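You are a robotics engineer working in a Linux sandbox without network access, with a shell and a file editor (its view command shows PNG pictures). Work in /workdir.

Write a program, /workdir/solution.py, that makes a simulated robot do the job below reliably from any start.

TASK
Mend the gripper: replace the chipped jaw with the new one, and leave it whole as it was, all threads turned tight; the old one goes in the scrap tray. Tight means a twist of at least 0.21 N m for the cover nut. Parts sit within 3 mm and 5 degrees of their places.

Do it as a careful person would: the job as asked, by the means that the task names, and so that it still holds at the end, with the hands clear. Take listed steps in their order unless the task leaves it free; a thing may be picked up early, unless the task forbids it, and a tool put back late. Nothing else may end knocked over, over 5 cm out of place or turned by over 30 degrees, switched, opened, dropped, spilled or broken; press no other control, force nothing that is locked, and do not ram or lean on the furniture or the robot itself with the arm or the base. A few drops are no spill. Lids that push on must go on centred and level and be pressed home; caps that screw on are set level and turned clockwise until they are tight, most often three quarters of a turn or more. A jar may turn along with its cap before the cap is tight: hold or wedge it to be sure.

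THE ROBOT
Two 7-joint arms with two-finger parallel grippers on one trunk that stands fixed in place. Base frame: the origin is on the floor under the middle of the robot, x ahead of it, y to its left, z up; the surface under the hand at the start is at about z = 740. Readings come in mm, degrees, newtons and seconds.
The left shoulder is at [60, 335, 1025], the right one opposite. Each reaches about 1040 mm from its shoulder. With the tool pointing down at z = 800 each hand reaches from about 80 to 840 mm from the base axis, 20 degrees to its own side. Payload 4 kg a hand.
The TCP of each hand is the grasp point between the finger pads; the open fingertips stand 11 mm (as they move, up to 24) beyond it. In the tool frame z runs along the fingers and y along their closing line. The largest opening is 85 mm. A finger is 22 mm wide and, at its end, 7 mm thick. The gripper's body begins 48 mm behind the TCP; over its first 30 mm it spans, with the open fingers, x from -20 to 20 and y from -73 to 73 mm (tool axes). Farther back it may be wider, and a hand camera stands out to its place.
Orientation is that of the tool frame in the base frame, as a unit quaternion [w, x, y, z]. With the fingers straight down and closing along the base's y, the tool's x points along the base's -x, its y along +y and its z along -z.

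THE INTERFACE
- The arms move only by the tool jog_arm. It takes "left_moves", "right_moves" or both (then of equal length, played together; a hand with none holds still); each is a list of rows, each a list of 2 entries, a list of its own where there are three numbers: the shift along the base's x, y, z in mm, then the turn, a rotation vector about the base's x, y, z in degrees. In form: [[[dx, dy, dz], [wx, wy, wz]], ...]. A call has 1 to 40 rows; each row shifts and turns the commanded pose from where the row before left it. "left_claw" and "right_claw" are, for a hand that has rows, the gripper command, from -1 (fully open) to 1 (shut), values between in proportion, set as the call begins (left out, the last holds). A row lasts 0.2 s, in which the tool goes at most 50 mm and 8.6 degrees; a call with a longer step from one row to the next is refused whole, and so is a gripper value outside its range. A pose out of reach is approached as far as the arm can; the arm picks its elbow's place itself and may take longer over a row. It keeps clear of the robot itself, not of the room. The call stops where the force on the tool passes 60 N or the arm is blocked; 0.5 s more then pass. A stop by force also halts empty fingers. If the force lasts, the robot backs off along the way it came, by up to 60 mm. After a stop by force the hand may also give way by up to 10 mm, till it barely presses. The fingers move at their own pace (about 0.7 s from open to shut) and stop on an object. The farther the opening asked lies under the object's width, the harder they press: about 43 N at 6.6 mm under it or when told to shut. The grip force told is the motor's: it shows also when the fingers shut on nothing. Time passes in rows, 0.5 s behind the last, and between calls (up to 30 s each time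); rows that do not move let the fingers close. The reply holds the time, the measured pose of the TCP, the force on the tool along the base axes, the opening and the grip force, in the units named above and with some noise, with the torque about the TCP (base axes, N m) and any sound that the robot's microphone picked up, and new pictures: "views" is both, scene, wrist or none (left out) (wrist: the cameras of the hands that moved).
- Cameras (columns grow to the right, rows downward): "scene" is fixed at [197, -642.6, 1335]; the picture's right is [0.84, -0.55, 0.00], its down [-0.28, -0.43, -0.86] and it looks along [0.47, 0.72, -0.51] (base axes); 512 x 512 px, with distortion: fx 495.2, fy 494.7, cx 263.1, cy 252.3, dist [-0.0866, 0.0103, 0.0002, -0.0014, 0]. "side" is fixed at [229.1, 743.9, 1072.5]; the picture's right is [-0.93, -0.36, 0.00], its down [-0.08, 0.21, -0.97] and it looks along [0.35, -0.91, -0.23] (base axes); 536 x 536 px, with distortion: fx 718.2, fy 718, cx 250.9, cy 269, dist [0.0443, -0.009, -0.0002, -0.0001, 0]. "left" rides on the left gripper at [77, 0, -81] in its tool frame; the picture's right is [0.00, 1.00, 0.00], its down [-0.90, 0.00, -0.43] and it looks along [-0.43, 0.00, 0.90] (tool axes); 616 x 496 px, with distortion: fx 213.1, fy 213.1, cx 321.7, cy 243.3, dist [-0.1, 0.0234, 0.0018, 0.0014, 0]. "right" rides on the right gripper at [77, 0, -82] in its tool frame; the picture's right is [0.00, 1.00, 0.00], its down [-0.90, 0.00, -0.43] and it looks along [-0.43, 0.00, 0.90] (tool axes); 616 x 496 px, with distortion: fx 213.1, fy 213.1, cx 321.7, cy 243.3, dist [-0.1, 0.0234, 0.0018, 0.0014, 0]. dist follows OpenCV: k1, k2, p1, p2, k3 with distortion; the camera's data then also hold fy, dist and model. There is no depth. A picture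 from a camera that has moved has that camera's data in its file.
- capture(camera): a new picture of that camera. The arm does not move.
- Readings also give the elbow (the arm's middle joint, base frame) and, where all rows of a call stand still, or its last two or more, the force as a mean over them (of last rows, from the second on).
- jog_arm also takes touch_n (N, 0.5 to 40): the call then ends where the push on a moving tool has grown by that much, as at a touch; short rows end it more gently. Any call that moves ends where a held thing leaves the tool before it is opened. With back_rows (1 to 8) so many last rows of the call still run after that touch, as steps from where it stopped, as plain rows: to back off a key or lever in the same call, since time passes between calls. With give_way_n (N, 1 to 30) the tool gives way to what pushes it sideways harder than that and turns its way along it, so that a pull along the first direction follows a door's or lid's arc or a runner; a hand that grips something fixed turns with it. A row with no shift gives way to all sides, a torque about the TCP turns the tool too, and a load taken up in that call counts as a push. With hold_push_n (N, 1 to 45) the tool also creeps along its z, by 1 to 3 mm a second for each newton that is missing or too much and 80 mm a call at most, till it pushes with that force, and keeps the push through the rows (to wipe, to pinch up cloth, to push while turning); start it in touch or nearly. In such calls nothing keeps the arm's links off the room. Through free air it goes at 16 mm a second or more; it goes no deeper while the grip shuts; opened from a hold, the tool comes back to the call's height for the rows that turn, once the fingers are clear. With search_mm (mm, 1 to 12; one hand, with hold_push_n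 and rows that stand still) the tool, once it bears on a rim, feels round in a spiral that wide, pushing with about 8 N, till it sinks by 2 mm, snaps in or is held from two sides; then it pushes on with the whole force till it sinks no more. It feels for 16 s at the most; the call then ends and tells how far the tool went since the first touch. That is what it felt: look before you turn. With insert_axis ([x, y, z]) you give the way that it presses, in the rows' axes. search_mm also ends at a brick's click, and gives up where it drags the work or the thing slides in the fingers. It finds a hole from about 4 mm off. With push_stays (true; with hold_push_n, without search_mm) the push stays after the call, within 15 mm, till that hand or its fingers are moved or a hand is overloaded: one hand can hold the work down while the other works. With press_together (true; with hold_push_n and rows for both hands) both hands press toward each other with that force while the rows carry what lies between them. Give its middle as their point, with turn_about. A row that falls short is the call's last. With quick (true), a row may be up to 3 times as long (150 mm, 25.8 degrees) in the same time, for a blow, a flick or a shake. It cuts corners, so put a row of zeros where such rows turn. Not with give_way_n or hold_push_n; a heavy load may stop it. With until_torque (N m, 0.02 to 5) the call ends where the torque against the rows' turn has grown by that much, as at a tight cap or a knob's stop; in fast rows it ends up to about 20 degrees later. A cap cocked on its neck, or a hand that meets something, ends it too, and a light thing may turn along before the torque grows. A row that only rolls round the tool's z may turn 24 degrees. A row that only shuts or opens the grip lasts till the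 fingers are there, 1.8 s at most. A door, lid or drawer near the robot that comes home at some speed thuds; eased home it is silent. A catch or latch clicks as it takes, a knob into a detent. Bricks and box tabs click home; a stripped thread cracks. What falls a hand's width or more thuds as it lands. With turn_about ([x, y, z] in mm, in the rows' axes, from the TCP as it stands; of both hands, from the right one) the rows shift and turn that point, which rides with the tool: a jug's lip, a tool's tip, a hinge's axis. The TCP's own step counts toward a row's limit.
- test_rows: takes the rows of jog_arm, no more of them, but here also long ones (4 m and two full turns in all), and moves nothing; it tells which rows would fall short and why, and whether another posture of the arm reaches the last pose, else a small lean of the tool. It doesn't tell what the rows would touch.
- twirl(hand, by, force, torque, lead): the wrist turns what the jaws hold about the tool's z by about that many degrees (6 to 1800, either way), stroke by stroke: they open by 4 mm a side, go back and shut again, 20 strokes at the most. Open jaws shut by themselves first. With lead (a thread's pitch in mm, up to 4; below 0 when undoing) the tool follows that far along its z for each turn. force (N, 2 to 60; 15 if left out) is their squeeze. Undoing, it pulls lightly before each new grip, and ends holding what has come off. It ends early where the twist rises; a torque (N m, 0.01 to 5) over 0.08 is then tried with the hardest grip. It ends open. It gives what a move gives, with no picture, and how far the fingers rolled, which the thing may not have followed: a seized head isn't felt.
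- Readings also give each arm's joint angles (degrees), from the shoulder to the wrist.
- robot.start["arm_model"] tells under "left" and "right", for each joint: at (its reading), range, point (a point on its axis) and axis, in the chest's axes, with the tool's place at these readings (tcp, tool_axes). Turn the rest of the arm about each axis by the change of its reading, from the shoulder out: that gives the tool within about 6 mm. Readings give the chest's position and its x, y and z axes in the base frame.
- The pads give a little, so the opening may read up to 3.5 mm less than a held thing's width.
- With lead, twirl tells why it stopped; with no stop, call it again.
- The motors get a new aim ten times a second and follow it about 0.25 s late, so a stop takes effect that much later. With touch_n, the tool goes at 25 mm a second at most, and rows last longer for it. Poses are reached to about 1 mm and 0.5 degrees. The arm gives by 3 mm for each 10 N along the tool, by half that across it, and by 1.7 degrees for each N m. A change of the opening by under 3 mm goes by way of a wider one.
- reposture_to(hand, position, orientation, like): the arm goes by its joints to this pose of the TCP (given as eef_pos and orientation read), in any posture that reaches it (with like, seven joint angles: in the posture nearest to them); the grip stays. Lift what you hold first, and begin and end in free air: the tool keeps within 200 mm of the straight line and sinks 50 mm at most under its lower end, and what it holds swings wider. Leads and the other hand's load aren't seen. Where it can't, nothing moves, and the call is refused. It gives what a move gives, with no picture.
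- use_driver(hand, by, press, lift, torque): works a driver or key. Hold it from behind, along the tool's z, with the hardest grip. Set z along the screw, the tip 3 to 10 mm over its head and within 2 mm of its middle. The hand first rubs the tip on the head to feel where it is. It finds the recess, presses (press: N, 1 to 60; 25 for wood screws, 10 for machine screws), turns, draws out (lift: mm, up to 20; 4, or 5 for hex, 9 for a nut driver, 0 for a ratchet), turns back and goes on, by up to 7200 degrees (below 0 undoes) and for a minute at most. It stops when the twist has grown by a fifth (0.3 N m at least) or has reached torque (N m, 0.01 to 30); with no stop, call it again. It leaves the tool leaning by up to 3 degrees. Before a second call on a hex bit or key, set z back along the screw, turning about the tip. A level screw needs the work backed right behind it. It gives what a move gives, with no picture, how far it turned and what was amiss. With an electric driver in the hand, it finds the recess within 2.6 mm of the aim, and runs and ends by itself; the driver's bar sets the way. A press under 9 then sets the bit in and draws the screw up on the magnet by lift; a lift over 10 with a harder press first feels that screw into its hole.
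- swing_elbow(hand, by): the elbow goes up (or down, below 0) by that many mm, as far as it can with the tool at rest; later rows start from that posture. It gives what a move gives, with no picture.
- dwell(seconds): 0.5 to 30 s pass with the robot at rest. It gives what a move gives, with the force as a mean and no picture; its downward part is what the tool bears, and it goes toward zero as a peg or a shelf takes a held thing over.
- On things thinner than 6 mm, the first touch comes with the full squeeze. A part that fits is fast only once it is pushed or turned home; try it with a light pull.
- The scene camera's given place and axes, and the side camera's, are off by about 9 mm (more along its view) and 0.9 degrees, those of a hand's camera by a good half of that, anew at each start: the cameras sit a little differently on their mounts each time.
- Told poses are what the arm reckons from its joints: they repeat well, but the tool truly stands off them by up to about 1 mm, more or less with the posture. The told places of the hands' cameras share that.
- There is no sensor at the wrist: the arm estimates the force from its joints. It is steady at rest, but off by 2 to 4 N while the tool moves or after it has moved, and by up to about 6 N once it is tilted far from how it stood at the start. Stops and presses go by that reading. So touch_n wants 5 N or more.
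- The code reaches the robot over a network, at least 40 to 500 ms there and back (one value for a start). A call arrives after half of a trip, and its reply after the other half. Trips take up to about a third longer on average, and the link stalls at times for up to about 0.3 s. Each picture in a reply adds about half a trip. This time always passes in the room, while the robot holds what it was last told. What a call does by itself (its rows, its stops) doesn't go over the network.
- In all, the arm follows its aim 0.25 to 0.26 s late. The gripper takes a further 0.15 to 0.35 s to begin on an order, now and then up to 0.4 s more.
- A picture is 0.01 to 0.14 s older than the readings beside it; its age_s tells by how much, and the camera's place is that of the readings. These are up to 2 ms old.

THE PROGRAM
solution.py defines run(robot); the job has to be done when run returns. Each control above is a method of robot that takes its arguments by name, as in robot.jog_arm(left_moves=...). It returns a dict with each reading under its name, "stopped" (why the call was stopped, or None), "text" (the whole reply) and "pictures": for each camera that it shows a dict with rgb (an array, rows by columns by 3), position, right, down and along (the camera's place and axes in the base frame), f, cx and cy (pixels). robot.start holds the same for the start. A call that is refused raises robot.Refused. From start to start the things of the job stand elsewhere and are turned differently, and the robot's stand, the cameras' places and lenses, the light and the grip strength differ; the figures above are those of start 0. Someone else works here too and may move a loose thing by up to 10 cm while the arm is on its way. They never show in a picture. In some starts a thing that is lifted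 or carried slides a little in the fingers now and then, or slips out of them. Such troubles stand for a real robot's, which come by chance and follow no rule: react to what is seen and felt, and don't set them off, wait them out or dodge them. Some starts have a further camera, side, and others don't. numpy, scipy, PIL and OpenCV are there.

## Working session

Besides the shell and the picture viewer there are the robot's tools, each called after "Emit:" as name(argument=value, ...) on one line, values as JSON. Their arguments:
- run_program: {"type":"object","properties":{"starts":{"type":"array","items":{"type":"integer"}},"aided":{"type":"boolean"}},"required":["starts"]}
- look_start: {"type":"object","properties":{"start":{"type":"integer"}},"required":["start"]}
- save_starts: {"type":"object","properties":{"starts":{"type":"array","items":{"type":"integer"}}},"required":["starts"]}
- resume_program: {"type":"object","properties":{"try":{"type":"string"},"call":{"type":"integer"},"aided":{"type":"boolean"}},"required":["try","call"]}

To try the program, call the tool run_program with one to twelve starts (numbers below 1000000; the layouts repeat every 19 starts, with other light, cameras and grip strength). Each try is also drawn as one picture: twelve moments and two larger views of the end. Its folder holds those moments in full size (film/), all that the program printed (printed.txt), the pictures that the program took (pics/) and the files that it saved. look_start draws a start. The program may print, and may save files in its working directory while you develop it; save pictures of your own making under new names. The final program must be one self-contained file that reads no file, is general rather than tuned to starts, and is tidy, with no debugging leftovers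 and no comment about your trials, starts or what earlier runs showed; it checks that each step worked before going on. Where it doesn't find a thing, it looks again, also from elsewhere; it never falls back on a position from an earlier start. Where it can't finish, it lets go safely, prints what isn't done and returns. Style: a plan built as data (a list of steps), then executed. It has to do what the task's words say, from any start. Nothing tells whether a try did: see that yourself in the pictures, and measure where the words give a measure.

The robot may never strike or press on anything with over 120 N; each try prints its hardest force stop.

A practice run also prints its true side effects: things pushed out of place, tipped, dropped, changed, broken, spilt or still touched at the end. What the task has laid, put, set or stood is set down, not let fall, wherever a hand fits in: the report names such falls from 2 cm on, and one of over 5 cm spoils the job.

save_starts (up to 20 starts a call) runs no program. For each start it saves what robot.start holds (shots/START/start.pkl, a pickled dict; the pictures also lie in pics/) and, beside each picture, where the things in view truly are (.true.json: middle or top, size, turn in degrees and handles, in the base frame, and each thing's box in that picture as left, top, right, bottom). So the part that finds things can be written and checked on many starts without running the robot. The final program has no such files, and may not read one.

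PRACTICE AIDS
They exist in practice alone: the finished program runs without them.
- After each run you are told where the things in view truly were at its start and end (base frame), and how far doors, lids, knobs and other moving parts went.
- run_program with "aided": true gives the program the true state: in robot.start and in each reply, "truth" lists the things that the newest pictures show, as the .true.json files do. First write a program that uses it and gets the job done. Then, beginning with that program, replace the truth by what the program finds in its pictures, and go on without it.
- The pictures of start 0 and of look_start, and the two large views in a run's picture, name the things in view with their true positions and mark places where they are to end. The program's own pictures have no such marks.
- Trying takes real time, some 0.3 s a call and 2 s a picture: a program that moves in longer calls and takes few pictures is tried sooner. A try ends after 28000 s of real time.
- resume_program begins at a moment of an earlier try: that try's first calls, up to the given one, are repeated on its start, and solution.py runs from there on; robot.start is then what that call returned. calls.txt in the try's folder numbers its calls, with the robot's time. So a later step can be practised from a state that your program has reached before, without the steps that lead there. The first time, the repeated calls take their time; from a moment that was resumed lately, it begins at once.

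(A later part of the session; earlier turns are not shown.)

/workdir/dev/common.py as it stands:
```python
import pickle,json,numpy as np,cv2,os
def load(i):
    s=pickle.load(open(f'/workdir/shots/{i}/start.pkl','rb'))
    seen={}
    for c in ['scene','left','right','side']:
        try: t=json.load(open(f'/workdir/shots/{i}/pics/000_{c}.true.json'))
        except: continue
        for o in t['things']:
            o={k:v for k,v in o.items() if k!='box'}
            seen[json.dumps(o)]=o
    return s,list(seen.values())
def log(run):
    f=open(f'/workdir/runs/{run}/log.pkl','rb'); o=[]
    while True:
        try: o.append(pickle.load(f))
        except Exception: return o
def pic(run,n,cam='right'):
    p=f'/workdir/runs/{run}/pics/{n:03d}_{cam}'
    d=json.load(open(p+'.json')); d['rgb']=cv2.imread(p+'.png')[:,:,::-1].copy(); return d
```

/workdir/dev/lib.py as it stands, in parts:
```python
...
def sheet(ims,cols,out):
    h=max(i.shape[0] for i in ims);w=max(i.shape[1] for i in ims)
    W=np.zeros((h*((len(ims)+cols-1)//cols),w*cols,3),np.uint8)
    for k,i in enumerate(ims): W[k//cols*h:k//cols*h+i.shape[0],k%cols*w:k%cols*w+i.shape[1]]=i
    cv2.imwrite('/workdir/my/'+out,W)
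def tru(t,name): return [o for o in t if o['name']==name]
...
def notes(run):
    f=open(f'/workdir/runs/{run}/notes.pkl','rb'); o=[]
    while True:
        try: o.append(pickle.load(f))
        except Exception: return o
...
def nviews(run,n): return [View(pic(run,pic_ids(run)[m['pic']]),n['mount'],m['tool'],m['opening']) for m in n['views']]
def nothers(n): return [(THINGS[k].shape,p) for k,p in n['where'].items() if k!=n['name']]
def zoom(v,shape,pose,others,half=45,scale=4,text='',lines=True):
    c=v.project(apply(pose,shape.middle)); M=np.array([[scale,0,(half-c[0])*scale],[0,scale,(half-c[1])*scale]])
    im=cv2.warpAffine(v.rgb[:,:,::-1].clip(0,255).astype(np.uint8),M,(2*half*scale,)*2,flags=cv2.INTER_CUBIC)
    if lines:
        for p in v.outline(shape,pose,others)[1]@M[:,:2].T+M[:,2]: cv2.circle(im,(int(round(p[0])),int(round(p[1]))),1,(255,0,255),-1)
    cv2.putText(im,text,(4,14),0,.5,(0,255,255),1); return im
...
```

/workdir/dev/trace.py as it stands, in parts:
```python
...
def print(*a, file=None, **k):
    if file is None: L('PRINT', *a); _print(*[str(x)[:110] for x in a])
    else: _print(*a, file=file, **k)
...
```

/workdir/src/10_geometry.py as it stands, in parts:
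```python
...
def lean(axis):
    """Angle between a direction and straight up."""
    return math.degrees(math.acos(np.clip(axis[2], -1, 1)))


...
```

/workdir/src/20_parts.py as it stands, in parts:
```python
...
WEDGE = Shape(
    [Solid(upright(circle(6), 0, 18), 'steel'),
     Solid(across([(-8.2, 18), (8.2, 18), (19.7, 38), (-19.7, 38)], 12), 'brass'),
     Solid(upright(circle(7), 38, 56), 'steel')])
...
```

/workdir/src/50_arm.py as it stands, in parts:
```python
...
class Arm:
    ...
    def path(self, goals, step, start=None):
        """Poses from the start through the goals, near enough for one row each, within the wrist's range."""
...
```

```bash
cd /workdir && cat src/70_job.py; cat dev/trace.py; cat dev/lg.sh dev/build.sh
```

```text
# ---------------------------------------------------------------- handling the parts

SLACK = 8               # how much wider than a part the fingers open
STANDOFF = 42           # from how far back the hand closes in on a part
THREAD_LENGTH, PITCH = 6.0, 1.0
STROKE = 230            # how far the wrist turns a nut in one go
TIGHT_TORQUE = 0.42     # N m
Way = namedtuple('Way', 'grip goal place')


def resting(shape, orientation, spot):
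    """The pose in which a shape so turned rests with its middle over a spot."""
    x, y, _ = apply(orientation, shape.middle)
    return shift(*(spot - (x, y, lowest(shape, orientation)))) @ orientation


class Fitter:
    """Moves the gripper's parts with the right hand."""

    def __init__(self, robot):
        self.arm, self.idle_arm = Arm(robot, 'right'), Arm(robot, 'left')
        self.bench = Bench(self.arm)
        self.tight = set()

    def park_idle_arm(self):
        self.idle_arm.go(self.idle_arm.pointing((380, 500, 1100), 0, np.clip(self.idle_arm.spin, -130, 130)))

    def survey(self):
        self.bench.find_gripper()

    def on_stud(self, name):
        """The seat over which a nut sits on its stud, or None."""
        pose = self.bench.where[name]
        if THINGS[name].shape is NUT and lean(pose[:3, 2]) < 10:
            x, y, z = (pose - self.bench.seat(name))[:3, 3]
            return math.hypot(x, y) < 3 and abs(z) < THREAD_LENGTH + 2
        return False

    def is_at(self, name, place):
        thing, pose = THINGS[name], self.bench.where[name]
        if place == 'seat':
            gaps = [gap(pose, self.bench.seat(name) @ turn(z=angle)) for angle in thing.turns]
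            return any(mm < 2.3 and degrees < 4 for mm, degrees in gaps)
        if place == 'tray':
            x, y, z = apply(inverse(self.bench.where['tray']) @ pose, thing.shape.corners).T
            return abs(x).max() < 74 and abs(y).max() < 59 and z.min() < 8
        return lean(pose[:3, 2]) < 1 and abs(pose[2, 3] - self.bench.z) < 1

    def goals(self, name, place):
        """The poses that would do for a part at a place, each with a cost."""
        thing, bench = THINGS[name], self.bench
        now = placed(bench.where[name], ZERO)
        if place == 'seat':
            rise = THREAD_LENGTH if thing.shape is NUT else 0
            play = -0.6 if thing.shape is JAW else 0
            return [(0.0, bench.seat(name) @ shift(play, 0, rise) @ turn(z=angle)) for angle in thing.turns]
        if place == 'tray':
            spots = [(math.hypot(x, y) / 20, apply(bench.where['tray'], (x, y, 4)))
                     for x in (-24, 0, 24) for y in (-12, 0, 12)]
        else:
            spots = bench.free_spots(name)
            spots = spots[:3] + spots[3::len(spots) // 8 + 1]
        rests = {'bench': [np.eye(4)], 'tray': [np.eye(4), *thing.lying], 'side': thing.lying, 'open': [now]}[place]
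        return [(cost + lean(rest[:3, 2]) / 30, resting(thing.shape, turn(z=heading(now) + angle) @ rest, spot))
                for cost, spot in spots for rest in rests for angle in ALL_ROUND]

    def choose_way(self, name, place):
        """The best grip and goal for a part: at the place, else one that gets it nearer to standing up."""
        arm, bench, thing = self.arm, self.bench, THINGS[name]
        pose = bench.where[name]
        tilt = lean(pose[:3, 2])

        def room_at(tool, grip):
            return min(bench.room(tool @ shift(z=-back), grip.width + SLACK) for back in (0, 15, STANDOFF))

        stages = [place] if tilt < 1 or place != 'seat' else []
        for stage in [*stages, 'bench', *(['side'] if tilt > 100 else []), 'open']:
            grips = rough_grips(thing.shape, pose) if stage == 'open' else thing.grips
            if self.on_stud(name) or (thing.shape is NUT and stage == 'seat'):
                grips = [grip for grip in grips if lean(-grip.pose[:3, 2]) < 1]
            goals = self.goals(name, stage)
            if not (goals and grips):
                continue
            holds = np.array([grip.pose for grip in grips])
            costs = np.array([cost + gap(pose, goal)[1] / 90 + arm.strain(goal @ holds) for cost, goal in goals])
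            costs += arm.strain(pose @ holds) + [grip.cost for grip in grips]
            room_to_pick = functools.cache(lambda i: room_at(pose @ grips[i].pose, grips[i]))
            order = np.argsort(costs, axis=None)[:np.isfinite(costs).sum()]
            for margin in (2.0, 0.3):
                ways = (Way(grips[i], goals[j][1], stage)
                        for j, i in zip(*np.unravel_index(order, costs.shape)) if room_to_pick(i) > margin)
                for way in itertools.islice(ways, 60):
                    start, end = pose @ way.grip.pose, way.goal @ way.grip.pose
                    top = max(start[2, 3], end[2, 3]) + (75 if thing.shape is not NUT else 30)
                    if (bench.room(end, way.grip.width + SLACK, name) > 0.3 and arm.can_follow(
                            [start @ shift(z=-STANDOFF), start, at_height(start, top), at_height(end, top), end])):
                        return way
        raise Setback(f'the hand finds no way to take the {name}')

    def close_on(self, name, width):
        self.arm.set_opening(0)
        if not self.bench.holding() or abs(self.arm.opening - width) > 3.5:
            raise Setback(f'the fingers did not get hold of the {name}')

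    def pick(self, name, way):
        """Take a last look at a part, grip it, free it and lift it."""
        arm, bench, shape, grip = self.arm, self.bench, THINGS[name].shape, way.grip
        pose, others = bench.where[name], bench.others(name)
        bench.travel(pose @ grip.pose @ shift(z=-STANDOFF), grip.width + SLACK)
        view = arm.look()
        if lean(pose[:3, 2]) < 1:
            pose = fit_pose([view], shape, pose, others, leeway(2, 2, yaw=3))
        else:
            pose = fit_pose([view, view, *bench.views], shape, pose, others, leeway(2, 2, 2, 4, 4, 4))
        if likeness([view], shape, pose, others) < LIKE_ENOUGH / 2:
            raise Setback(f'the {name} is no longer where it was')
        bench.where[name] = pose
        arm.go(pose @ grip.pose @ shift(z=-STANDOFF + 10), pose @ grip.pose, step=5, touch_n=10)
        if self.on_stud(name):
            self.unscrew(name, grip)
        elif way.place == 'open':
            arm.set_opening(0)
        else:
            self.close_on(name, grip.width)
        bench.held, bench.in_hand = name, inverse(grip.pose)
        bench.check_grip()
        arm.go(shift(z=self.way_out(name, bench.where[name], 14)) @ arm.aim, step=5, touch_n=20)
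        bench.check_grip()
        self.check_hold(arm.look())

    def way_out(self, name, pose, margin):
        """How far a part must rise from a pose to be clear of everything by a margin."""
        shape, others = THINGS[name].shape, self.bench.others(name)
        return next(rise for rise in range(14, 400, 2) if clearance(shape, shift(z=rise) @ pose, others) > margin)

    def check_hold(self, view):
        """Measure how the held part sits in the fingers, as it may have slid down or swung."""
        bench, tool = self.bench, self.arm.pose
        shape, pose, others = THINGS[bench.held].shape, tool @ bench.in_hand, bench.others()
        evidence = [Evidence(view, others)]
        slid = climb(evidence, shape, [pose], leeway(z=5) + leeway(pitch=6, axes=tool))[0]
        bench.in_hand = inverse(tool) @ best_fit(evidence, shape, [pose, slid], others,
                                                 leeway(0.3, 0.5, 0.5, 0.5, 2, 1, axes=tool))

    def put(self, name, goal, place):
        """Carry the held part to a goal, feel it down onto it and let go."""
        arm, bench = self.arm, self.bench
        hover = shift(z=self.way_out(name, goal, 5))
        for _ in range(4):
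            if place in ('seat', 'tray'):
                if np.linalg.norm((bench.where[name] - goal)[:2, 3]) > 8:
                    bench.travel(hover @ goal @ inverse(bench.in_hand))
                view = arm.look()
                self.check_hold(view)
                goal = bench.realign('housing' if place == 'seat' else 'tray', view) @ goal
                arm.go(hover @ goal @ inverse(bench.in_hand), step=10)
            else:
                bench.travel(hover @ goal @ inverse(bench.in_hand))
            if self.lower(name, goal, snug=place == 'seat'):
                break
            arm.go(at_height(arm.aim, (hover @ goal @ inverse(bench.in_hand))[2, 3]), step=5, touch_n=20)
            bench.check_grip()
        else:
            raise Setback(f'the {name} does not go down into its place')
        if THINGS[name].shape is NUT and place == 'seat':
            self.screw_on(name)
        else:
            self.let_go()

    def lower(self, name, goal, snug):
        """Lower the held part until it bears, feeling for the way in if the fit is snug. Tell if it is down."""
        arm, bench = self.arm, self.bench

        def height():
            bench.check_grip()
            return lowest(THINGS[name].shape, bench.where[name]) - lowest(THINGS[name].shape, goal)

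        arm.feel(shift(z=-6) @ goal @ inverse(bench.in_hand), 6)
        if not snug:
            return height() < 14
        before = math.inf
        while 1.3 < height() < before - 2:
            before = height()
            arm.jog([arm.aim] * 3, hold_push_n=10, search_mm=3, insert_axis=[0, 0, -1])
        if height() > 1.3:
            self.check_hold(arm.look())
        return height() < 1.8

    def let_go(self):
        arm, bench = self.arm, self.bench
        bench.held = None
        arm.set_opening(max(arm.opening + SLACK, 30))
        arm.go(arm.aim @ shift(z=-STANDOFF), step=12)

    def is_on_thread(self):
        """Pull lightly at the nut in the fingers."""
        start = self.arm.pose
        self.arm.feel(shift(z=5) @ self.arm.aim, 8, step=2)
        return self.arm.pose[2, 3] - start[2, 3] < 4 and self.arm.reading('contact_force')[2] < -4

    def regrip_nut(self, name, position, spin, width):
        arm = self.arm
        arm.set_opening(width + SLACK)
        arm.roll(arm.spin - spin)
        arm.go(arm.pointing(position, 0, spin), step=5)
        self.close_on(name, width)

    def unscrew(self, name, grip):
        self.tight.discard(name)
        position = (self.bench.where[name] @ grip.pose)[:3, 3]
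        highest = (self.bench.seat(name) @ grip.pose)[2, 3] + THREAD_LENGTH
        for _ in range(16):
            self.regrip_nut(name, position, -STROKE / 2, grip.width)
            self.arm.roll(-STROKE, rise=2)
            if not self.is_on_thread():
                return
            position[2] = min(position[2] + PITCH * STROKE / 360, highest)
        raise Setback(f'the {name} does not come off its stud')

    def screw_on(self, name):
        """Turn the nut that the hand holds on its stud clockwise until it is tight."""
        arm, bench, grip = self.arm, self.bench, NUT_GRIPS[0]
        seated = apply(bench.seat(name), (0, 0, 31.5))
        bench.held = None
        arm.roll(arm.spin + STROKE / 2, until_torque=0.35)
        for stroke in range(16):
            left = max(THREAD_LENGTH - 0.5 - stroke * PITCH * STROKE / 360, 0)
            self.regrip_nut(name, seated + left * UP, STROKE / 2, grip.width)
            if arm.roll(STROKE, rise=-PITCH * STROKE / 360, until_torque=0.35):
                break
        arm.set_opening(grip.width + SLACK)
        arm.go(arm.pointing(seated, 0, 45), step=5)
        tight = any('torque asked for' in arm.twirl(by=180, force=40, torque=TIGHT_TORQUE, lead=PITCH) for _ in range(3))
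        bench.where[name] = bench.seat(name)
        arm.go(arm.aim @ shift(z=-STANDOFF), step=12, opening=grip.width + SLACK)
        if not tight:
            raise Setback(f'the {name} does not get tight')
        self.tight.add(name)

    def free_hand(self, origin):
        """After a setback: put back what is still held, and back away."""
        arm, bench = self.arm, self.bench
        if bench.held and bench.holding():
            try:
                return self.put(bench.held, origin, 'bench')
            except Setback:
                arm.feel(at_height(arm.aim, bench.z), 6)
        if bench.holding():
            return self.let_go()
        bench.held = None
        arm.jog(arm.path([arm.aim @ shift(z=-STANDOFF)], 12))

    def bring(self, name, place):
        """Get a part to a place, whatever it takes: finding it again, turning it up, another try."""
        bench = self.bench
        origin = bench.where[name]
        for _ in range(14):
            try:
                if place == 'tray':
                    bench.locate('tray')
                bench.locate(name, origin)
                needs_turning = THINGS[name].shape is NUT and place == 'seat' and name not in self.tight
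                if self.is_at(name, place) and not needs_turning:
                    return
                origin = bench.where[name]
                way = self.choose_way(name, place)
                self.pick(name, way)
                self.put(name, way.goal, way.place)
            except Setback as setback:
                print(f'Trying again: {setback}.')
                self.free_hand(origin)
        raise Setback(f'the {name} could not be brought to the {place}')

    def withdraw(self):
        self.bench.travel(self.arm.pointing((450, -300, 1050), 0, 0), 85)


# ---------------------------------------------------------------- the plan

Step = namedtuple('Step', 'title action arguments', defaults=((),))
PLAN = [
    Step('move the left hand out of the way', Fitter.park_idle_arm),
    Step('find the gripper, the new jaw and the scrap tray', Fitter.survey),
    Step('unscrew the first cover nut', Fitter.bring, ('first nut', 'bench')),
    Step('unscrew the second cover nut', Fitter.bring, ('second nut', 'bench')),
    Step('lift off the cover', Fitter.bring, ('cover', 'bench')),
    Step('take out the drive wedge', Fitter.bring, ('wedge', 'bench')),
    Step('put the chipped jaw in the scrap tray', Fitter.bring, ('chipped jaw', 'tray')),
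    Step('set in the new jaw', Fitter.bring, ('new jaw', 'seat')),
    Step('see that the good jaw is in its place', Fitter.bring, ('good jaw', 'seat')),
    Step('put back the drive wedge', Fitter.bring, ('wedge', 'seat')),
    Step('put back the cover', Fitter.bring, ('cover', 'seat')),
    Step('screw the second cover nut tight', Fitter.bring, ('second nut', 'seat')),
    Step('screw the first cover nut tight', Fitter.bring, ('first nut', 'seat')),
    Step('take the hand away', Fitter.withdraw),
]


def run(robot):
    fitter = Fitter(robot)
    for number, step in enumerate(PLAN):
        try:
            step.action(fitter, *step.arguments)
        except (Setback, robot.Refused) as trouble:
            print(f'Stopped: {trouble}. Not done:', '; '.join(later.title for later in PLAN[number:]))
            return
    print('The gripper is mended.')


# ======== development tracing (not part of the final program)
import pickle, time, sys, traceback
np.set_printoptions(precision=1, suppress=True, linewidth=200)
TN = {'first nut': 'cover nut', 'second nut': 'cover nut', 'cover': 'gripper cover', 'wedge': 'drive wedge', 'good jaw': 'gripper jaw', 'new jaw': 'new jaw', 'chipped jaw': 'chipped jaw', 'tray': 'scrap tray'}
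class D: truth = None; f = None; t0 = time.time(); clock = 0; pics = 0; fitter = None; robot = None; depth = 0; hook = None
def L(*a): print(f'[{D.robot.n} {D.clock:.0f}s {time.time() - D.t0:.0f}r]', ' ' * D.depth, *a, file=D.f)
def P(T): return f'{T[:3, 3]} h{heading(T):.1f} l{lean(T[:3, 2]):.1f}'
def err(name, T):
    m = apply(T, THINGS[name].shape.middle); c = [o for o in D.truth or [] if o['name'] == TN.get(name)]
    if not c: return ''
    o = min(c, key=lambda o: np.linalg.norm(m - o['centre']))
    return f"ERR {m - o['centre']} yaw {wrapped(heading(T) - o['yaw']):.1f} tilt {o['tilt']}"
class Rec:
    def __init__(s, robot):
        s._r = robot; s.start = robot.start; s.Refused = robot.Refused; s.n = 0
        s._f = open('log.pkl', 'wb'); s._put('start', {}, robot.start)
    def _put(s, name, k, r):
        r = dict(r); r['pictures'] = list(r.get('pictures') or {})
        pickle.dump((s.n, '', name, k, r), s._f); s._f.flush()
    def __getattr__(s, name):
        f = getattr(s._r, name)
        def call(**k):
            r = f(**k); s.n += 1; s._put(name, k, r); D.clock = r.get('clock', D.clock)
            if name == 'capture': D.truth = r.get('truth'); D.pics += 1
            if name == 'test_rows' and 'short' in r['text']: L('test_rows', r['text'][:150])
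            elif r.get('stopped') or r.get('heard') or 'search_mm' in k or 'out of reach' in r['text']:
                L(name, [x for x in k if 'moves' not in x], r.get('right_eef_pos'), 'F', r.get('right_contact_force'), 'T', r.get('right_wrist_torque'), 'w', r.get('right_grip_width'), '|', str(r['stopped'])[:130], r.get('heard') or '', [l[:160] for l in r['text'].split('\n') if 'out of reach' in l])
            return r
        return call
def wrap(owner, name, before=None, after=None):
    f = owner[name] if isinstance(owner, dict) else getattr(owner, name)
    def g(*a, **k):
        if before: before(*a, **k)
        D.depth += 1
        try: r = f(*a, **k)
        finally: D.depth -= 1
        if after: after(r, *a, **k)
        return r
    if isinstance(owner, dict): owner[name] = g
    else: setattr(owner, name, g)
def note(kind, name, views, pose):
    b = D.fitter.bench
    pickle.dump(dict(kind=kind, name=name, n=D.robot.n, views=[v.meta for v in views], pose=pose, where=dict(b.where), held=b.held, in_hand=b.in_hand, mount=b.arm.mount_error), D.notes); D.notes.flush()
def _look(v, arm): v.meta = dict(pic=D.pics, tool=arm.pose, opening=arm.opening, truth=D.truth)
wrap(Arm, 'look', after=_look)
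wrap(Fitter, '__init__', after=lambda r, s, robot: setattr(D, 'fitter', s))
wrap(globals(), 'likeness', after=lambda r, views, shape, pose, others: L(f'likeness {r:.2f}', [v.meta['pic'] for v in views], P(pose)))
wrap(Bench, 'find_gripper', after=lambda r, b: L('mount', P(b.arm.mount_error), {n: P(p) for n, p in b.where.items() if n not in AS_FOUND or n == 'housing'}))
wrap(Bench, 'locate', after=lambda r, b, name, *g: (L('LOCATED', name, P(b.where[name]), err(name, b.where[name])), note('locate', name, b.views, b.where[name])))
wrap(Bench, 'search', before=lambda b, name, near, span: L('SEARCH', name, near))
wrap(Bench, 'realign', after=lambda r, b, name, view: (L('realign', name, P(b.where[name])), note('realign', name, [view], b.where[name])))
wrap(Fitter, 'choose_way', after=lambda w, f, name, place: L('WAY', name, w.place, 'grip', P(w.grip.pose), round(w.grip.width), 'goal', P(w.goal), [(round(np.linalg.norm(t)), round(s)) for t, s in map(f.arm.angles, (f.bench.where[name] @ w.grip.pose, w.goal @ w.grip.pose))]))
wrap(Fitter, 'check_hold', before=lambda f, v: L('hold was', P(f.bench.in_hand), err(f.bench.held, f.arm.pose @ f.bench.in_hand), 'w', f.arm.opening),
     after=lambda r, f, v: (L('hold now', P(f.bench.in_hand), err(f.bench.held, f.arm.pose @ f.bench.in_hand)), note('hold', f.bench.held, [v], f.arm.pose @ f.bench.in_hand)))
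wrap(Fitter, 'lower', after=lambda r, f, name, goal, *a, **k: L('LOWERED', name, r, (f.bench.where[name] - goal)[:3, 3]))
wrap(Fitter, 'is_on_thread', before=lambda f: setattr(D, 'z', f.arm.pose[2, 3]), after=lambda r, f: L('thread', r, round(f.arm.pose[2, 3] - D.z, 1), f.arm.reading('contact_force'), f.arm.opening))
_print = print
def print(*a, file=None, **k):
    if file is None: L('PRINT', *a); _print(*[str(x)[:110] for x in a])
    else: _print(*a, file=file, **k)
_run = run
def run(robot):
    D.f = open('log.txt', 'w', buffering=1); D.notes = open('notes.pkl', 'wb'); D.robot = Rec(robot)
    try: _run(D.robot)
    except Exception: L(traceback.format_exc()); raise
#!/bin/sh
# usage: lg.sh run from_call [to_call]
awk -F'[[ ]' -v a=$2 -v b=${3:-99999} '!/^\[/ || ($2>=a && $2<=b)' /workdir/runs/$1/log.txt | grep -v "thread True" | sed 's/stopped in row \([0-9]*\) (right hand): the force on the tool changed.*/touch row \1/; s/  */ /g; s/ [0-9]*s [0-9]*r\]/]/; s/stopped in row [0-9]* (right hand): //' | cut -c1-200
#!/bin/sh
# usage: build.sh [extra dev files...]
cd /workdir; cat src/*.py "$@" > solution.py; python -c "import solution" && wc -l solution.py
```

```bash
cd /workdir && cat dev/lib.py; ls dev runs; nproc
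```

```text
import glob,sys
from common import *
for _f in sorted(glob.glob('/workdir/src/*.py')): exec(compile(open(_f).read(),_f,'exec'))
def toolpose(r,side='right'):
    q=r[side+'_orientation']; T=np.eye(4); T[:3,:3]=Rotation.from_quat([*q[1:],q[0]]).as_matrix(); T[:3,3]=r[side+'_eef_pos']; return T
def frames(run):
    """(n, tag, picture, tool, opening, truth) of each hand picture of a logged run"""
    L=log(run); mount=inverse(toolpose(L[0][4]))@View(pic(run,0)).told
    ids=iter(sorted(int(os.path.basename(f).split('_')[0]) for f in glob.glob(f'/workdir/runs/{run}/pics/*_right.png'))[1:])
    for n,tag,name,k,r in L:
        if 'right_grip_width' in r: w=r['right_grip_width']
        if n and 'right' in r['pictures']:
            p=pic(run,next(ids)); yield n,tag,p,View(p).told@inverse(mount),w,r.get('truth')
def draw(view,items,scale=3,box=None,text=''):
    im=cv2.resize(view.rgb[:,:,::-1].clip(0,255).astype(np.uint8),None,fx=scale,fy=scale,interpolation=cv2.INTER_CUBIC)
    for i,(s,T) in enumerate(items):
        _,px,_=view.outline(s,T,items[:i]+items[i+1:])
        for p in (px+.5)*scale-.5: cv2.circle(im,(int(round(p[0])),int(round(p[1]))),1,(255,0,255),-1)
    if box is not None: im=im[int(box[1]*scale):int(box[3]*scale),int(box[0]*scale):int(box[2]*scale)].copy()
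    cv2.putText(im,text,(4,14),0,.5,(0,255,255),1)
    return im
def sheet(ims,cols,out):
    h=max(i.shape[0] for i in ims);w=max(i.shape[1] for i in ims)
    W=np.zeros((h*((len(ims)+cols-1)//cols),w*cols,3),np.uint8)
    for k,i in enumerate(ims): W[k//cols*h:k//cols*h+i.shape[0],k%cols*w:k%cols*w+i.shape[1]]=i
    cv2.imwrite('/workdir/my/'+out,W)
def tru(t,name): return [o for o in t if o['name']==name]
np.set_printoptions(precision=2,suppress=True,linewidth=170)
SE={'good':(JAW,turn(z=180)@shift(35,0,52)),'old':(CHIPPED_JAW,shift(35,0,52)),'wedge':(WEDGE,shift(z=34)),'cover':(COVER,shift(z=72)),'n1':(NUT,shift(0,44,80)),'n2':(NUT,shift(0,-44,80))}
WHOLE=merged([(HOUSING,np.eye(4)),*SE.values()],4)
SH={'gripper jaw':JAW,'new jaw':JAW,'chipped jaw':CHIPPED_JAW,'drive wedge':WEDGE,'gripper cover':COVER,'cover nut':NUT,'scrap tray':TRAY}
def true_things(t):
    o=[]
    for x in t:
        if x['name'] in SH: s=SH[x['name']]; o.append((x['name'],s,shift(*x['centre'])@turn(z=x['yaw'])@shift(*-s.middle)))
        if x['name']=='leaflet': o.append(('leaflet',LEAFLET,shift(*x['centre'])@turn(z=x['yaw']+90)@shift(31,0,-133)))
    return o
def run_calib(run):
    F=list(frames(run)); c=tru(log(run)[0][4]['truth'],'gripper cover')[0]['centre']; U=shift(c[0],c[1],740)@turn(z=-90)
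    V=[View(p,None,T,w) for n,tag,p,T,w,t in F if tag=='calib']
    E,U2=calibrate(V,WHOLE,shift(3,-3,1)@U@turn(z=2))
    return F,V,E,U,U2
def notes(run):
    f=open(f'/workdir/runs/{run}/notes.pkl','rb'); o=[]
    while True:
        try: o.append(pickle.load(f))
        except Exception: return o
@functools.cache
def pic_ids(run): return sorted(int(os.path.basename(f).split('_')[0]) for f in glob.glob(f'/workdir/runs/{run}/pics/*_right.png'))
def nviews(run,n): return [View(pic(run,pic_ids(run)[m['pic']]),n['mount'],m['tool'],m['opening']) for m in n['views']]
def nothers(n): return [(THINGS[k].shape,p) for k,p in n['where'].items() if k!=n['name']]
def zoom(v,shape,pose,others,half=45,scale=4,text='',lines=True):
    c=v.project(apply(pose,shape.middle)); M=np.array([[scale,0,(half-c[0])*scale],[0,scale,(half-c[1])*scale]])
    im=cv2.warpAffine(v.rgb[:,:,::-1].clip(0,255).astype(np.uint8),M,(2*half*scale,)*2,flags=cv2.INTER_CUBIC)
    if lines:
        for p in v.outline(shape,pose,others)[1]@M[:,:2].T+M[:,2]: cv2.circle(im,(int(round(p[0])),int(round(p[1]))),1,(255,0,255),-1)
    cv2.putText(im,text,(4,14),0,.5,(0,255,255),1); return im
def show(run,ns,out='a.png',cols=5,**k):
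    sheet([zoom(v,THINGS[n['name']].shape,n['pose'],nothers(n),text=f"{n['n']} {n['kind']} {n['name']}",**k) for n in notes(run) if n['n'] in ns and n['kind']!='realign' for v in nviews(run,n)],cols,out)
dev:
aided1.py
base.py
build.sh
calib.pkl
colours.pkl
common.py
joint.py
lg.sh
lib.py
mont.py
rec.py
t1.py
t2.py
t3.py
t4.py
t5.py
t6.py
t7.py
tight.py
trace.py

runs:
002_start13
003_start13
004_start13
005_start13
006_start13
007_start13
008_start0
008_start1
008_start12
008_start17
008_start3
008_start5
008_start7
008_start8
009_start13
010_start1
2
```

View /workdir/my/a.png

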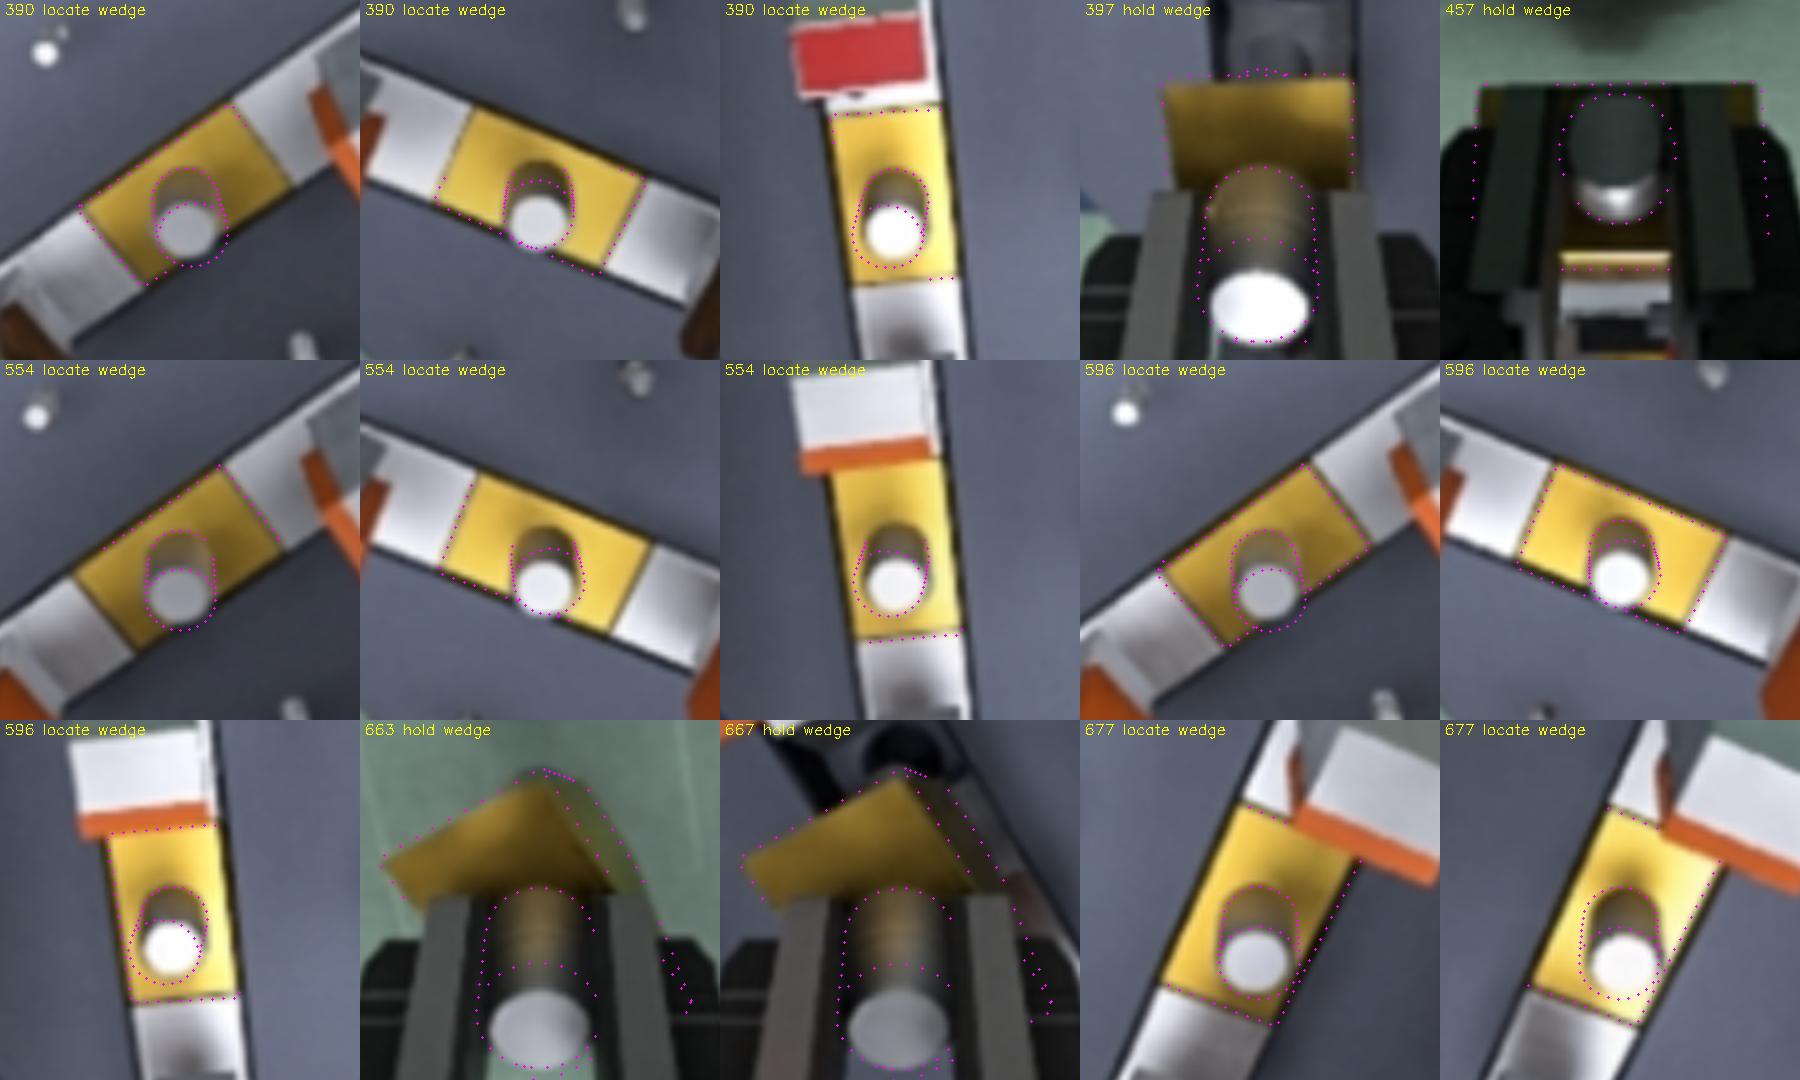

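```bash
cd /workdir && cat dev/joint.py | head -80; cat dev/common.py; python - <<'E'
import sys; sys.path.insert(0,'dev')
from lib import *
for n in notes('010_start1'):
    if n['name']=='wedge': print(n['n'],n['kind'],len(n['views']),n['pose'][:3,3],round(lean(n['pose'][:3,2]),1),[ (o['centre'],o['yaw'],o['tilt'],o.get('size')) for o in tru(n['views'][-1]['truth'],'drive wedge')])
E
```

```text
def joint(views, shape, pose, mount_error):
    """Fit how the hand camera sits on its mount, and a level shape's pose, to views from all round."""
    for reach in ( 2, 2, 2, 1.5, 1.5, 1.5):
        rows = []
        for view in views:
            view.pose = view.told @ mount_error
            rates, offsets = edge_equations(view, shape, pose, (), reach, pose[:3, 3])
            about_eye = rates[:, 3:] + np.radians(np.cross(pose[:3, 3] - view.eye, rates[:, :3]))
            axes = view.pose[:3, :3]
            rows.append(np.c_[rates[:, [0, 1, 2, 5]], -rates[:, :3] @ axes, -about_eye @ axes, offsets])
        rows = np.vstack(rows)
        rates, offsets = rows[:, :-1], rows[:, -1]
        step = np.linalg.solve(rates.T @ rates + reach * np.eye(10), rates.T @ offsets) * 1.2
        pose = nudged(pose, np.r_[step[:3], 0, 0, step[3]], pose[:3, 3])
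        mount_error = mount_error @ shift(*step[4:7]) @ turn(*step[7:])
    for view in views:
        view.pose = view.told @ mount_error
    return mount_error, pose


import pickle,json,numpy as np,cv2,os
def load(i):
    s=pickle.load(open(f'/workdir/shots/{i}/start.pkl','rb'))
    seen={}
    for c in ['scene','left','right','side']:
        try: t=json.load(open(f'/workdir/shots/{i}/pics/000_{c}.true.json'))
        except: continue
        for o in t['things']:
            o={k:v for k,v in o.items() if k!='box'}
            seen[json.dumps(o)]=o
    return s,list(seen.values())
def log(run):
    f=open(f'/workdir/runs/{run}/log.pkl','rb'); o=[]
    while True:
        try: o.append(pickle.load(f))
        except Exception: return o
def pic(run,n,cam='right'):
    p=f'/workdir/runs/{run}/pics/{n:03d}_{cam}'
    d=json.load(open(p+'.json')); d['rgb']=cv2.imread(p+'.png')[:,:,::-1].copy(); return d
390 locate 3 [ 586.21 -102.01  774.25] 6.6 [([590.0, -100.0, 802.0], -90.0, 0, [39.0, 24.0, 56.0])]
397 hold 1 [ 588.09 -106.61  830.95] 10.7 [([591.0, -100.0, 858.0], -90.0, 2, [39.0, 24.0, 56.0])]
413 locate 3 [499.7   43.94 752.59] 92.7 [([500.0, 15.0, 752.0], -178.0, 90, [39.0, 24.0, 56.0])]
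420 hold 1 [500.68  43.54 781.58] 91.2 [([502.0, 12.0, 780.0], -179.0, 91, [39.0, 24.0, 56.0])]
429 locate 2 [450.07  66.57 752.47] 90.9 [([451.0, 38.0, 752.0], -178.0, 90, [39.0, 24.0, 56.0])]
449 locate 3 [442.57 120.25 751.81] 90.0 [([442.0, 92.0, 752.0], 180.0, 90, [39.0, 24.0, 56.0])]
457 hold 1 [442.3  119.82 765.21] 88.6 [([442.0, 92.0, 766.0], -180.0, 90, [39.0, 24.0, 56.0])]
467 locate 2 [450.08  80.51 739.68] 0.0 [([450.0, 80.0, 768.0], -151.0, 0, [39.0, 24.0, 56.0])]
529 locate 2 [449.95  80.66 739.68] 0.0 [([450.0, 80.0, 768.0], -151.0, 0, [39.0, 24.0, 56.0])]
536 hold 1 [449.46  80.01 753.95] 0.4 [([449.0, 80.0, 782.0], -151.0, 1, [39.0, 24.0, 56.0])]
540 hold 1 [ 590.26 -100.35  817.73] 0.6 [([590.0, -101.0, 846.0], -90.0, 1, [39.0, 24.0, 56.0])]
554 locate 3 [587.57 -97.38 773.25] 5.4 [([590.0, -100.0, 802.0], -90.0, 0, [39.0, 24.0, 56.0])]
561 hold 1 [588.32 -99.32 831.93] 4.8 [([591.0, -100.0, 859.0], -90.0, 3, [39.0, 24.0, 56.0])]
571 locate 2 [ 452.56 -180.1   739.68] 0.0 [([452.0, -180.0, 768.0], -90.0, 0, [39.0, 24.0, 56.0])]
578 hold 1 [ 452.64 -179.2   753.11] 1.3 [([452.0, -180.0, 783.0], -90.0, 1, [39.0, 24.0, 56.0])]
582 hold 1 [ 590.45 -101.57  818.88] 2.7 [([591.0, -101.0, 848.0], -89.0, 1, [39.0, 24.0, 56.0])]
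596 locate 3 [ 585.7  -100.72  775.63] 7.0 [([590.0, -100.0, 802.0], -90.0, 0, [39.0, 24.0, 56.0])]
603 hold 1 [587.81 -98.47 828.85] 6.7 [([590.0, -100.0, 859.0], -90.0, 6, [39.0, 24.0, 56.0])]
613 locate 2 [ 451.68 -180.01  739.68] 0.0 [([451.0, -180.0, 768.0], -90.0, 0, [39.0, 24.0, 56.0])]
620 hold 1 [ 451.05 -183.55  753.75] 4.5 [([452.0, -181.0, 782.0], -90.0, 1, [39.0, 24.0, 56.0])]
624 hold 1 [ 590.7  -100.34  816.85] 0.3 [([590.0, -100.0, 845.0], -90.0, 5, [39.0, 24.0, 56.0])]
639 locate 3 [ 585.67 -100.73  774.97] 6.7 [([590.0, -100.0, 802.0], -90.0, 0, [39.0, 24.0, 56.0])]
646 hold 1 [ 585.25 -100.    827.69] 6.6 [([589.0, -100.0, 858.0], -90.0, 5, [39.0, 24.0, 56.0])]
656 locate 2 [ 451.02 -180.08  739.68] 0.0 [([450.0, -180.0, 768.0], -89.0, 0, [39.0, 24.0, 56.0])]
663 hold 1 [ 449.78 -183.09  754.04] 6.4 [([451.0, -180.0, 782.0], -89.0, 1, [39.0, 24.0, 56.0])]
667 hold 1 [ 590.42 -100.01  817.96] 0.4 [([590.0, -100.0, 845.0], -90.0, 6, [39.0, 24.0, 56.0])]
677 locate 2 [ 591.23 -100.14  773.68] 0.0 [([590.0, -100.0, 802.0], -90.0, 0, [39.0, 24.0, 56.0])]
```

```bash
cd /workdir && python - <<'E'
import sys; sys.path.insert(0,'dev')
from lib import *
ims=[]
for n in notes('010_start1'):
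    if n['name']=='wedge' and n['n'] in (413,449,467,571,420):
        for v in nviews('010_start1',n):
            ims.append(zoom(v,WEDGE,n['pose'],nothers(n),half=36 if n['kind']=='locate' else 72,scale=6 if n['kind']=='locate' else 3,text=str(n['n']),lines=False))
sheet(ims,4,'a.png')
E
```

```text
(no output)
```

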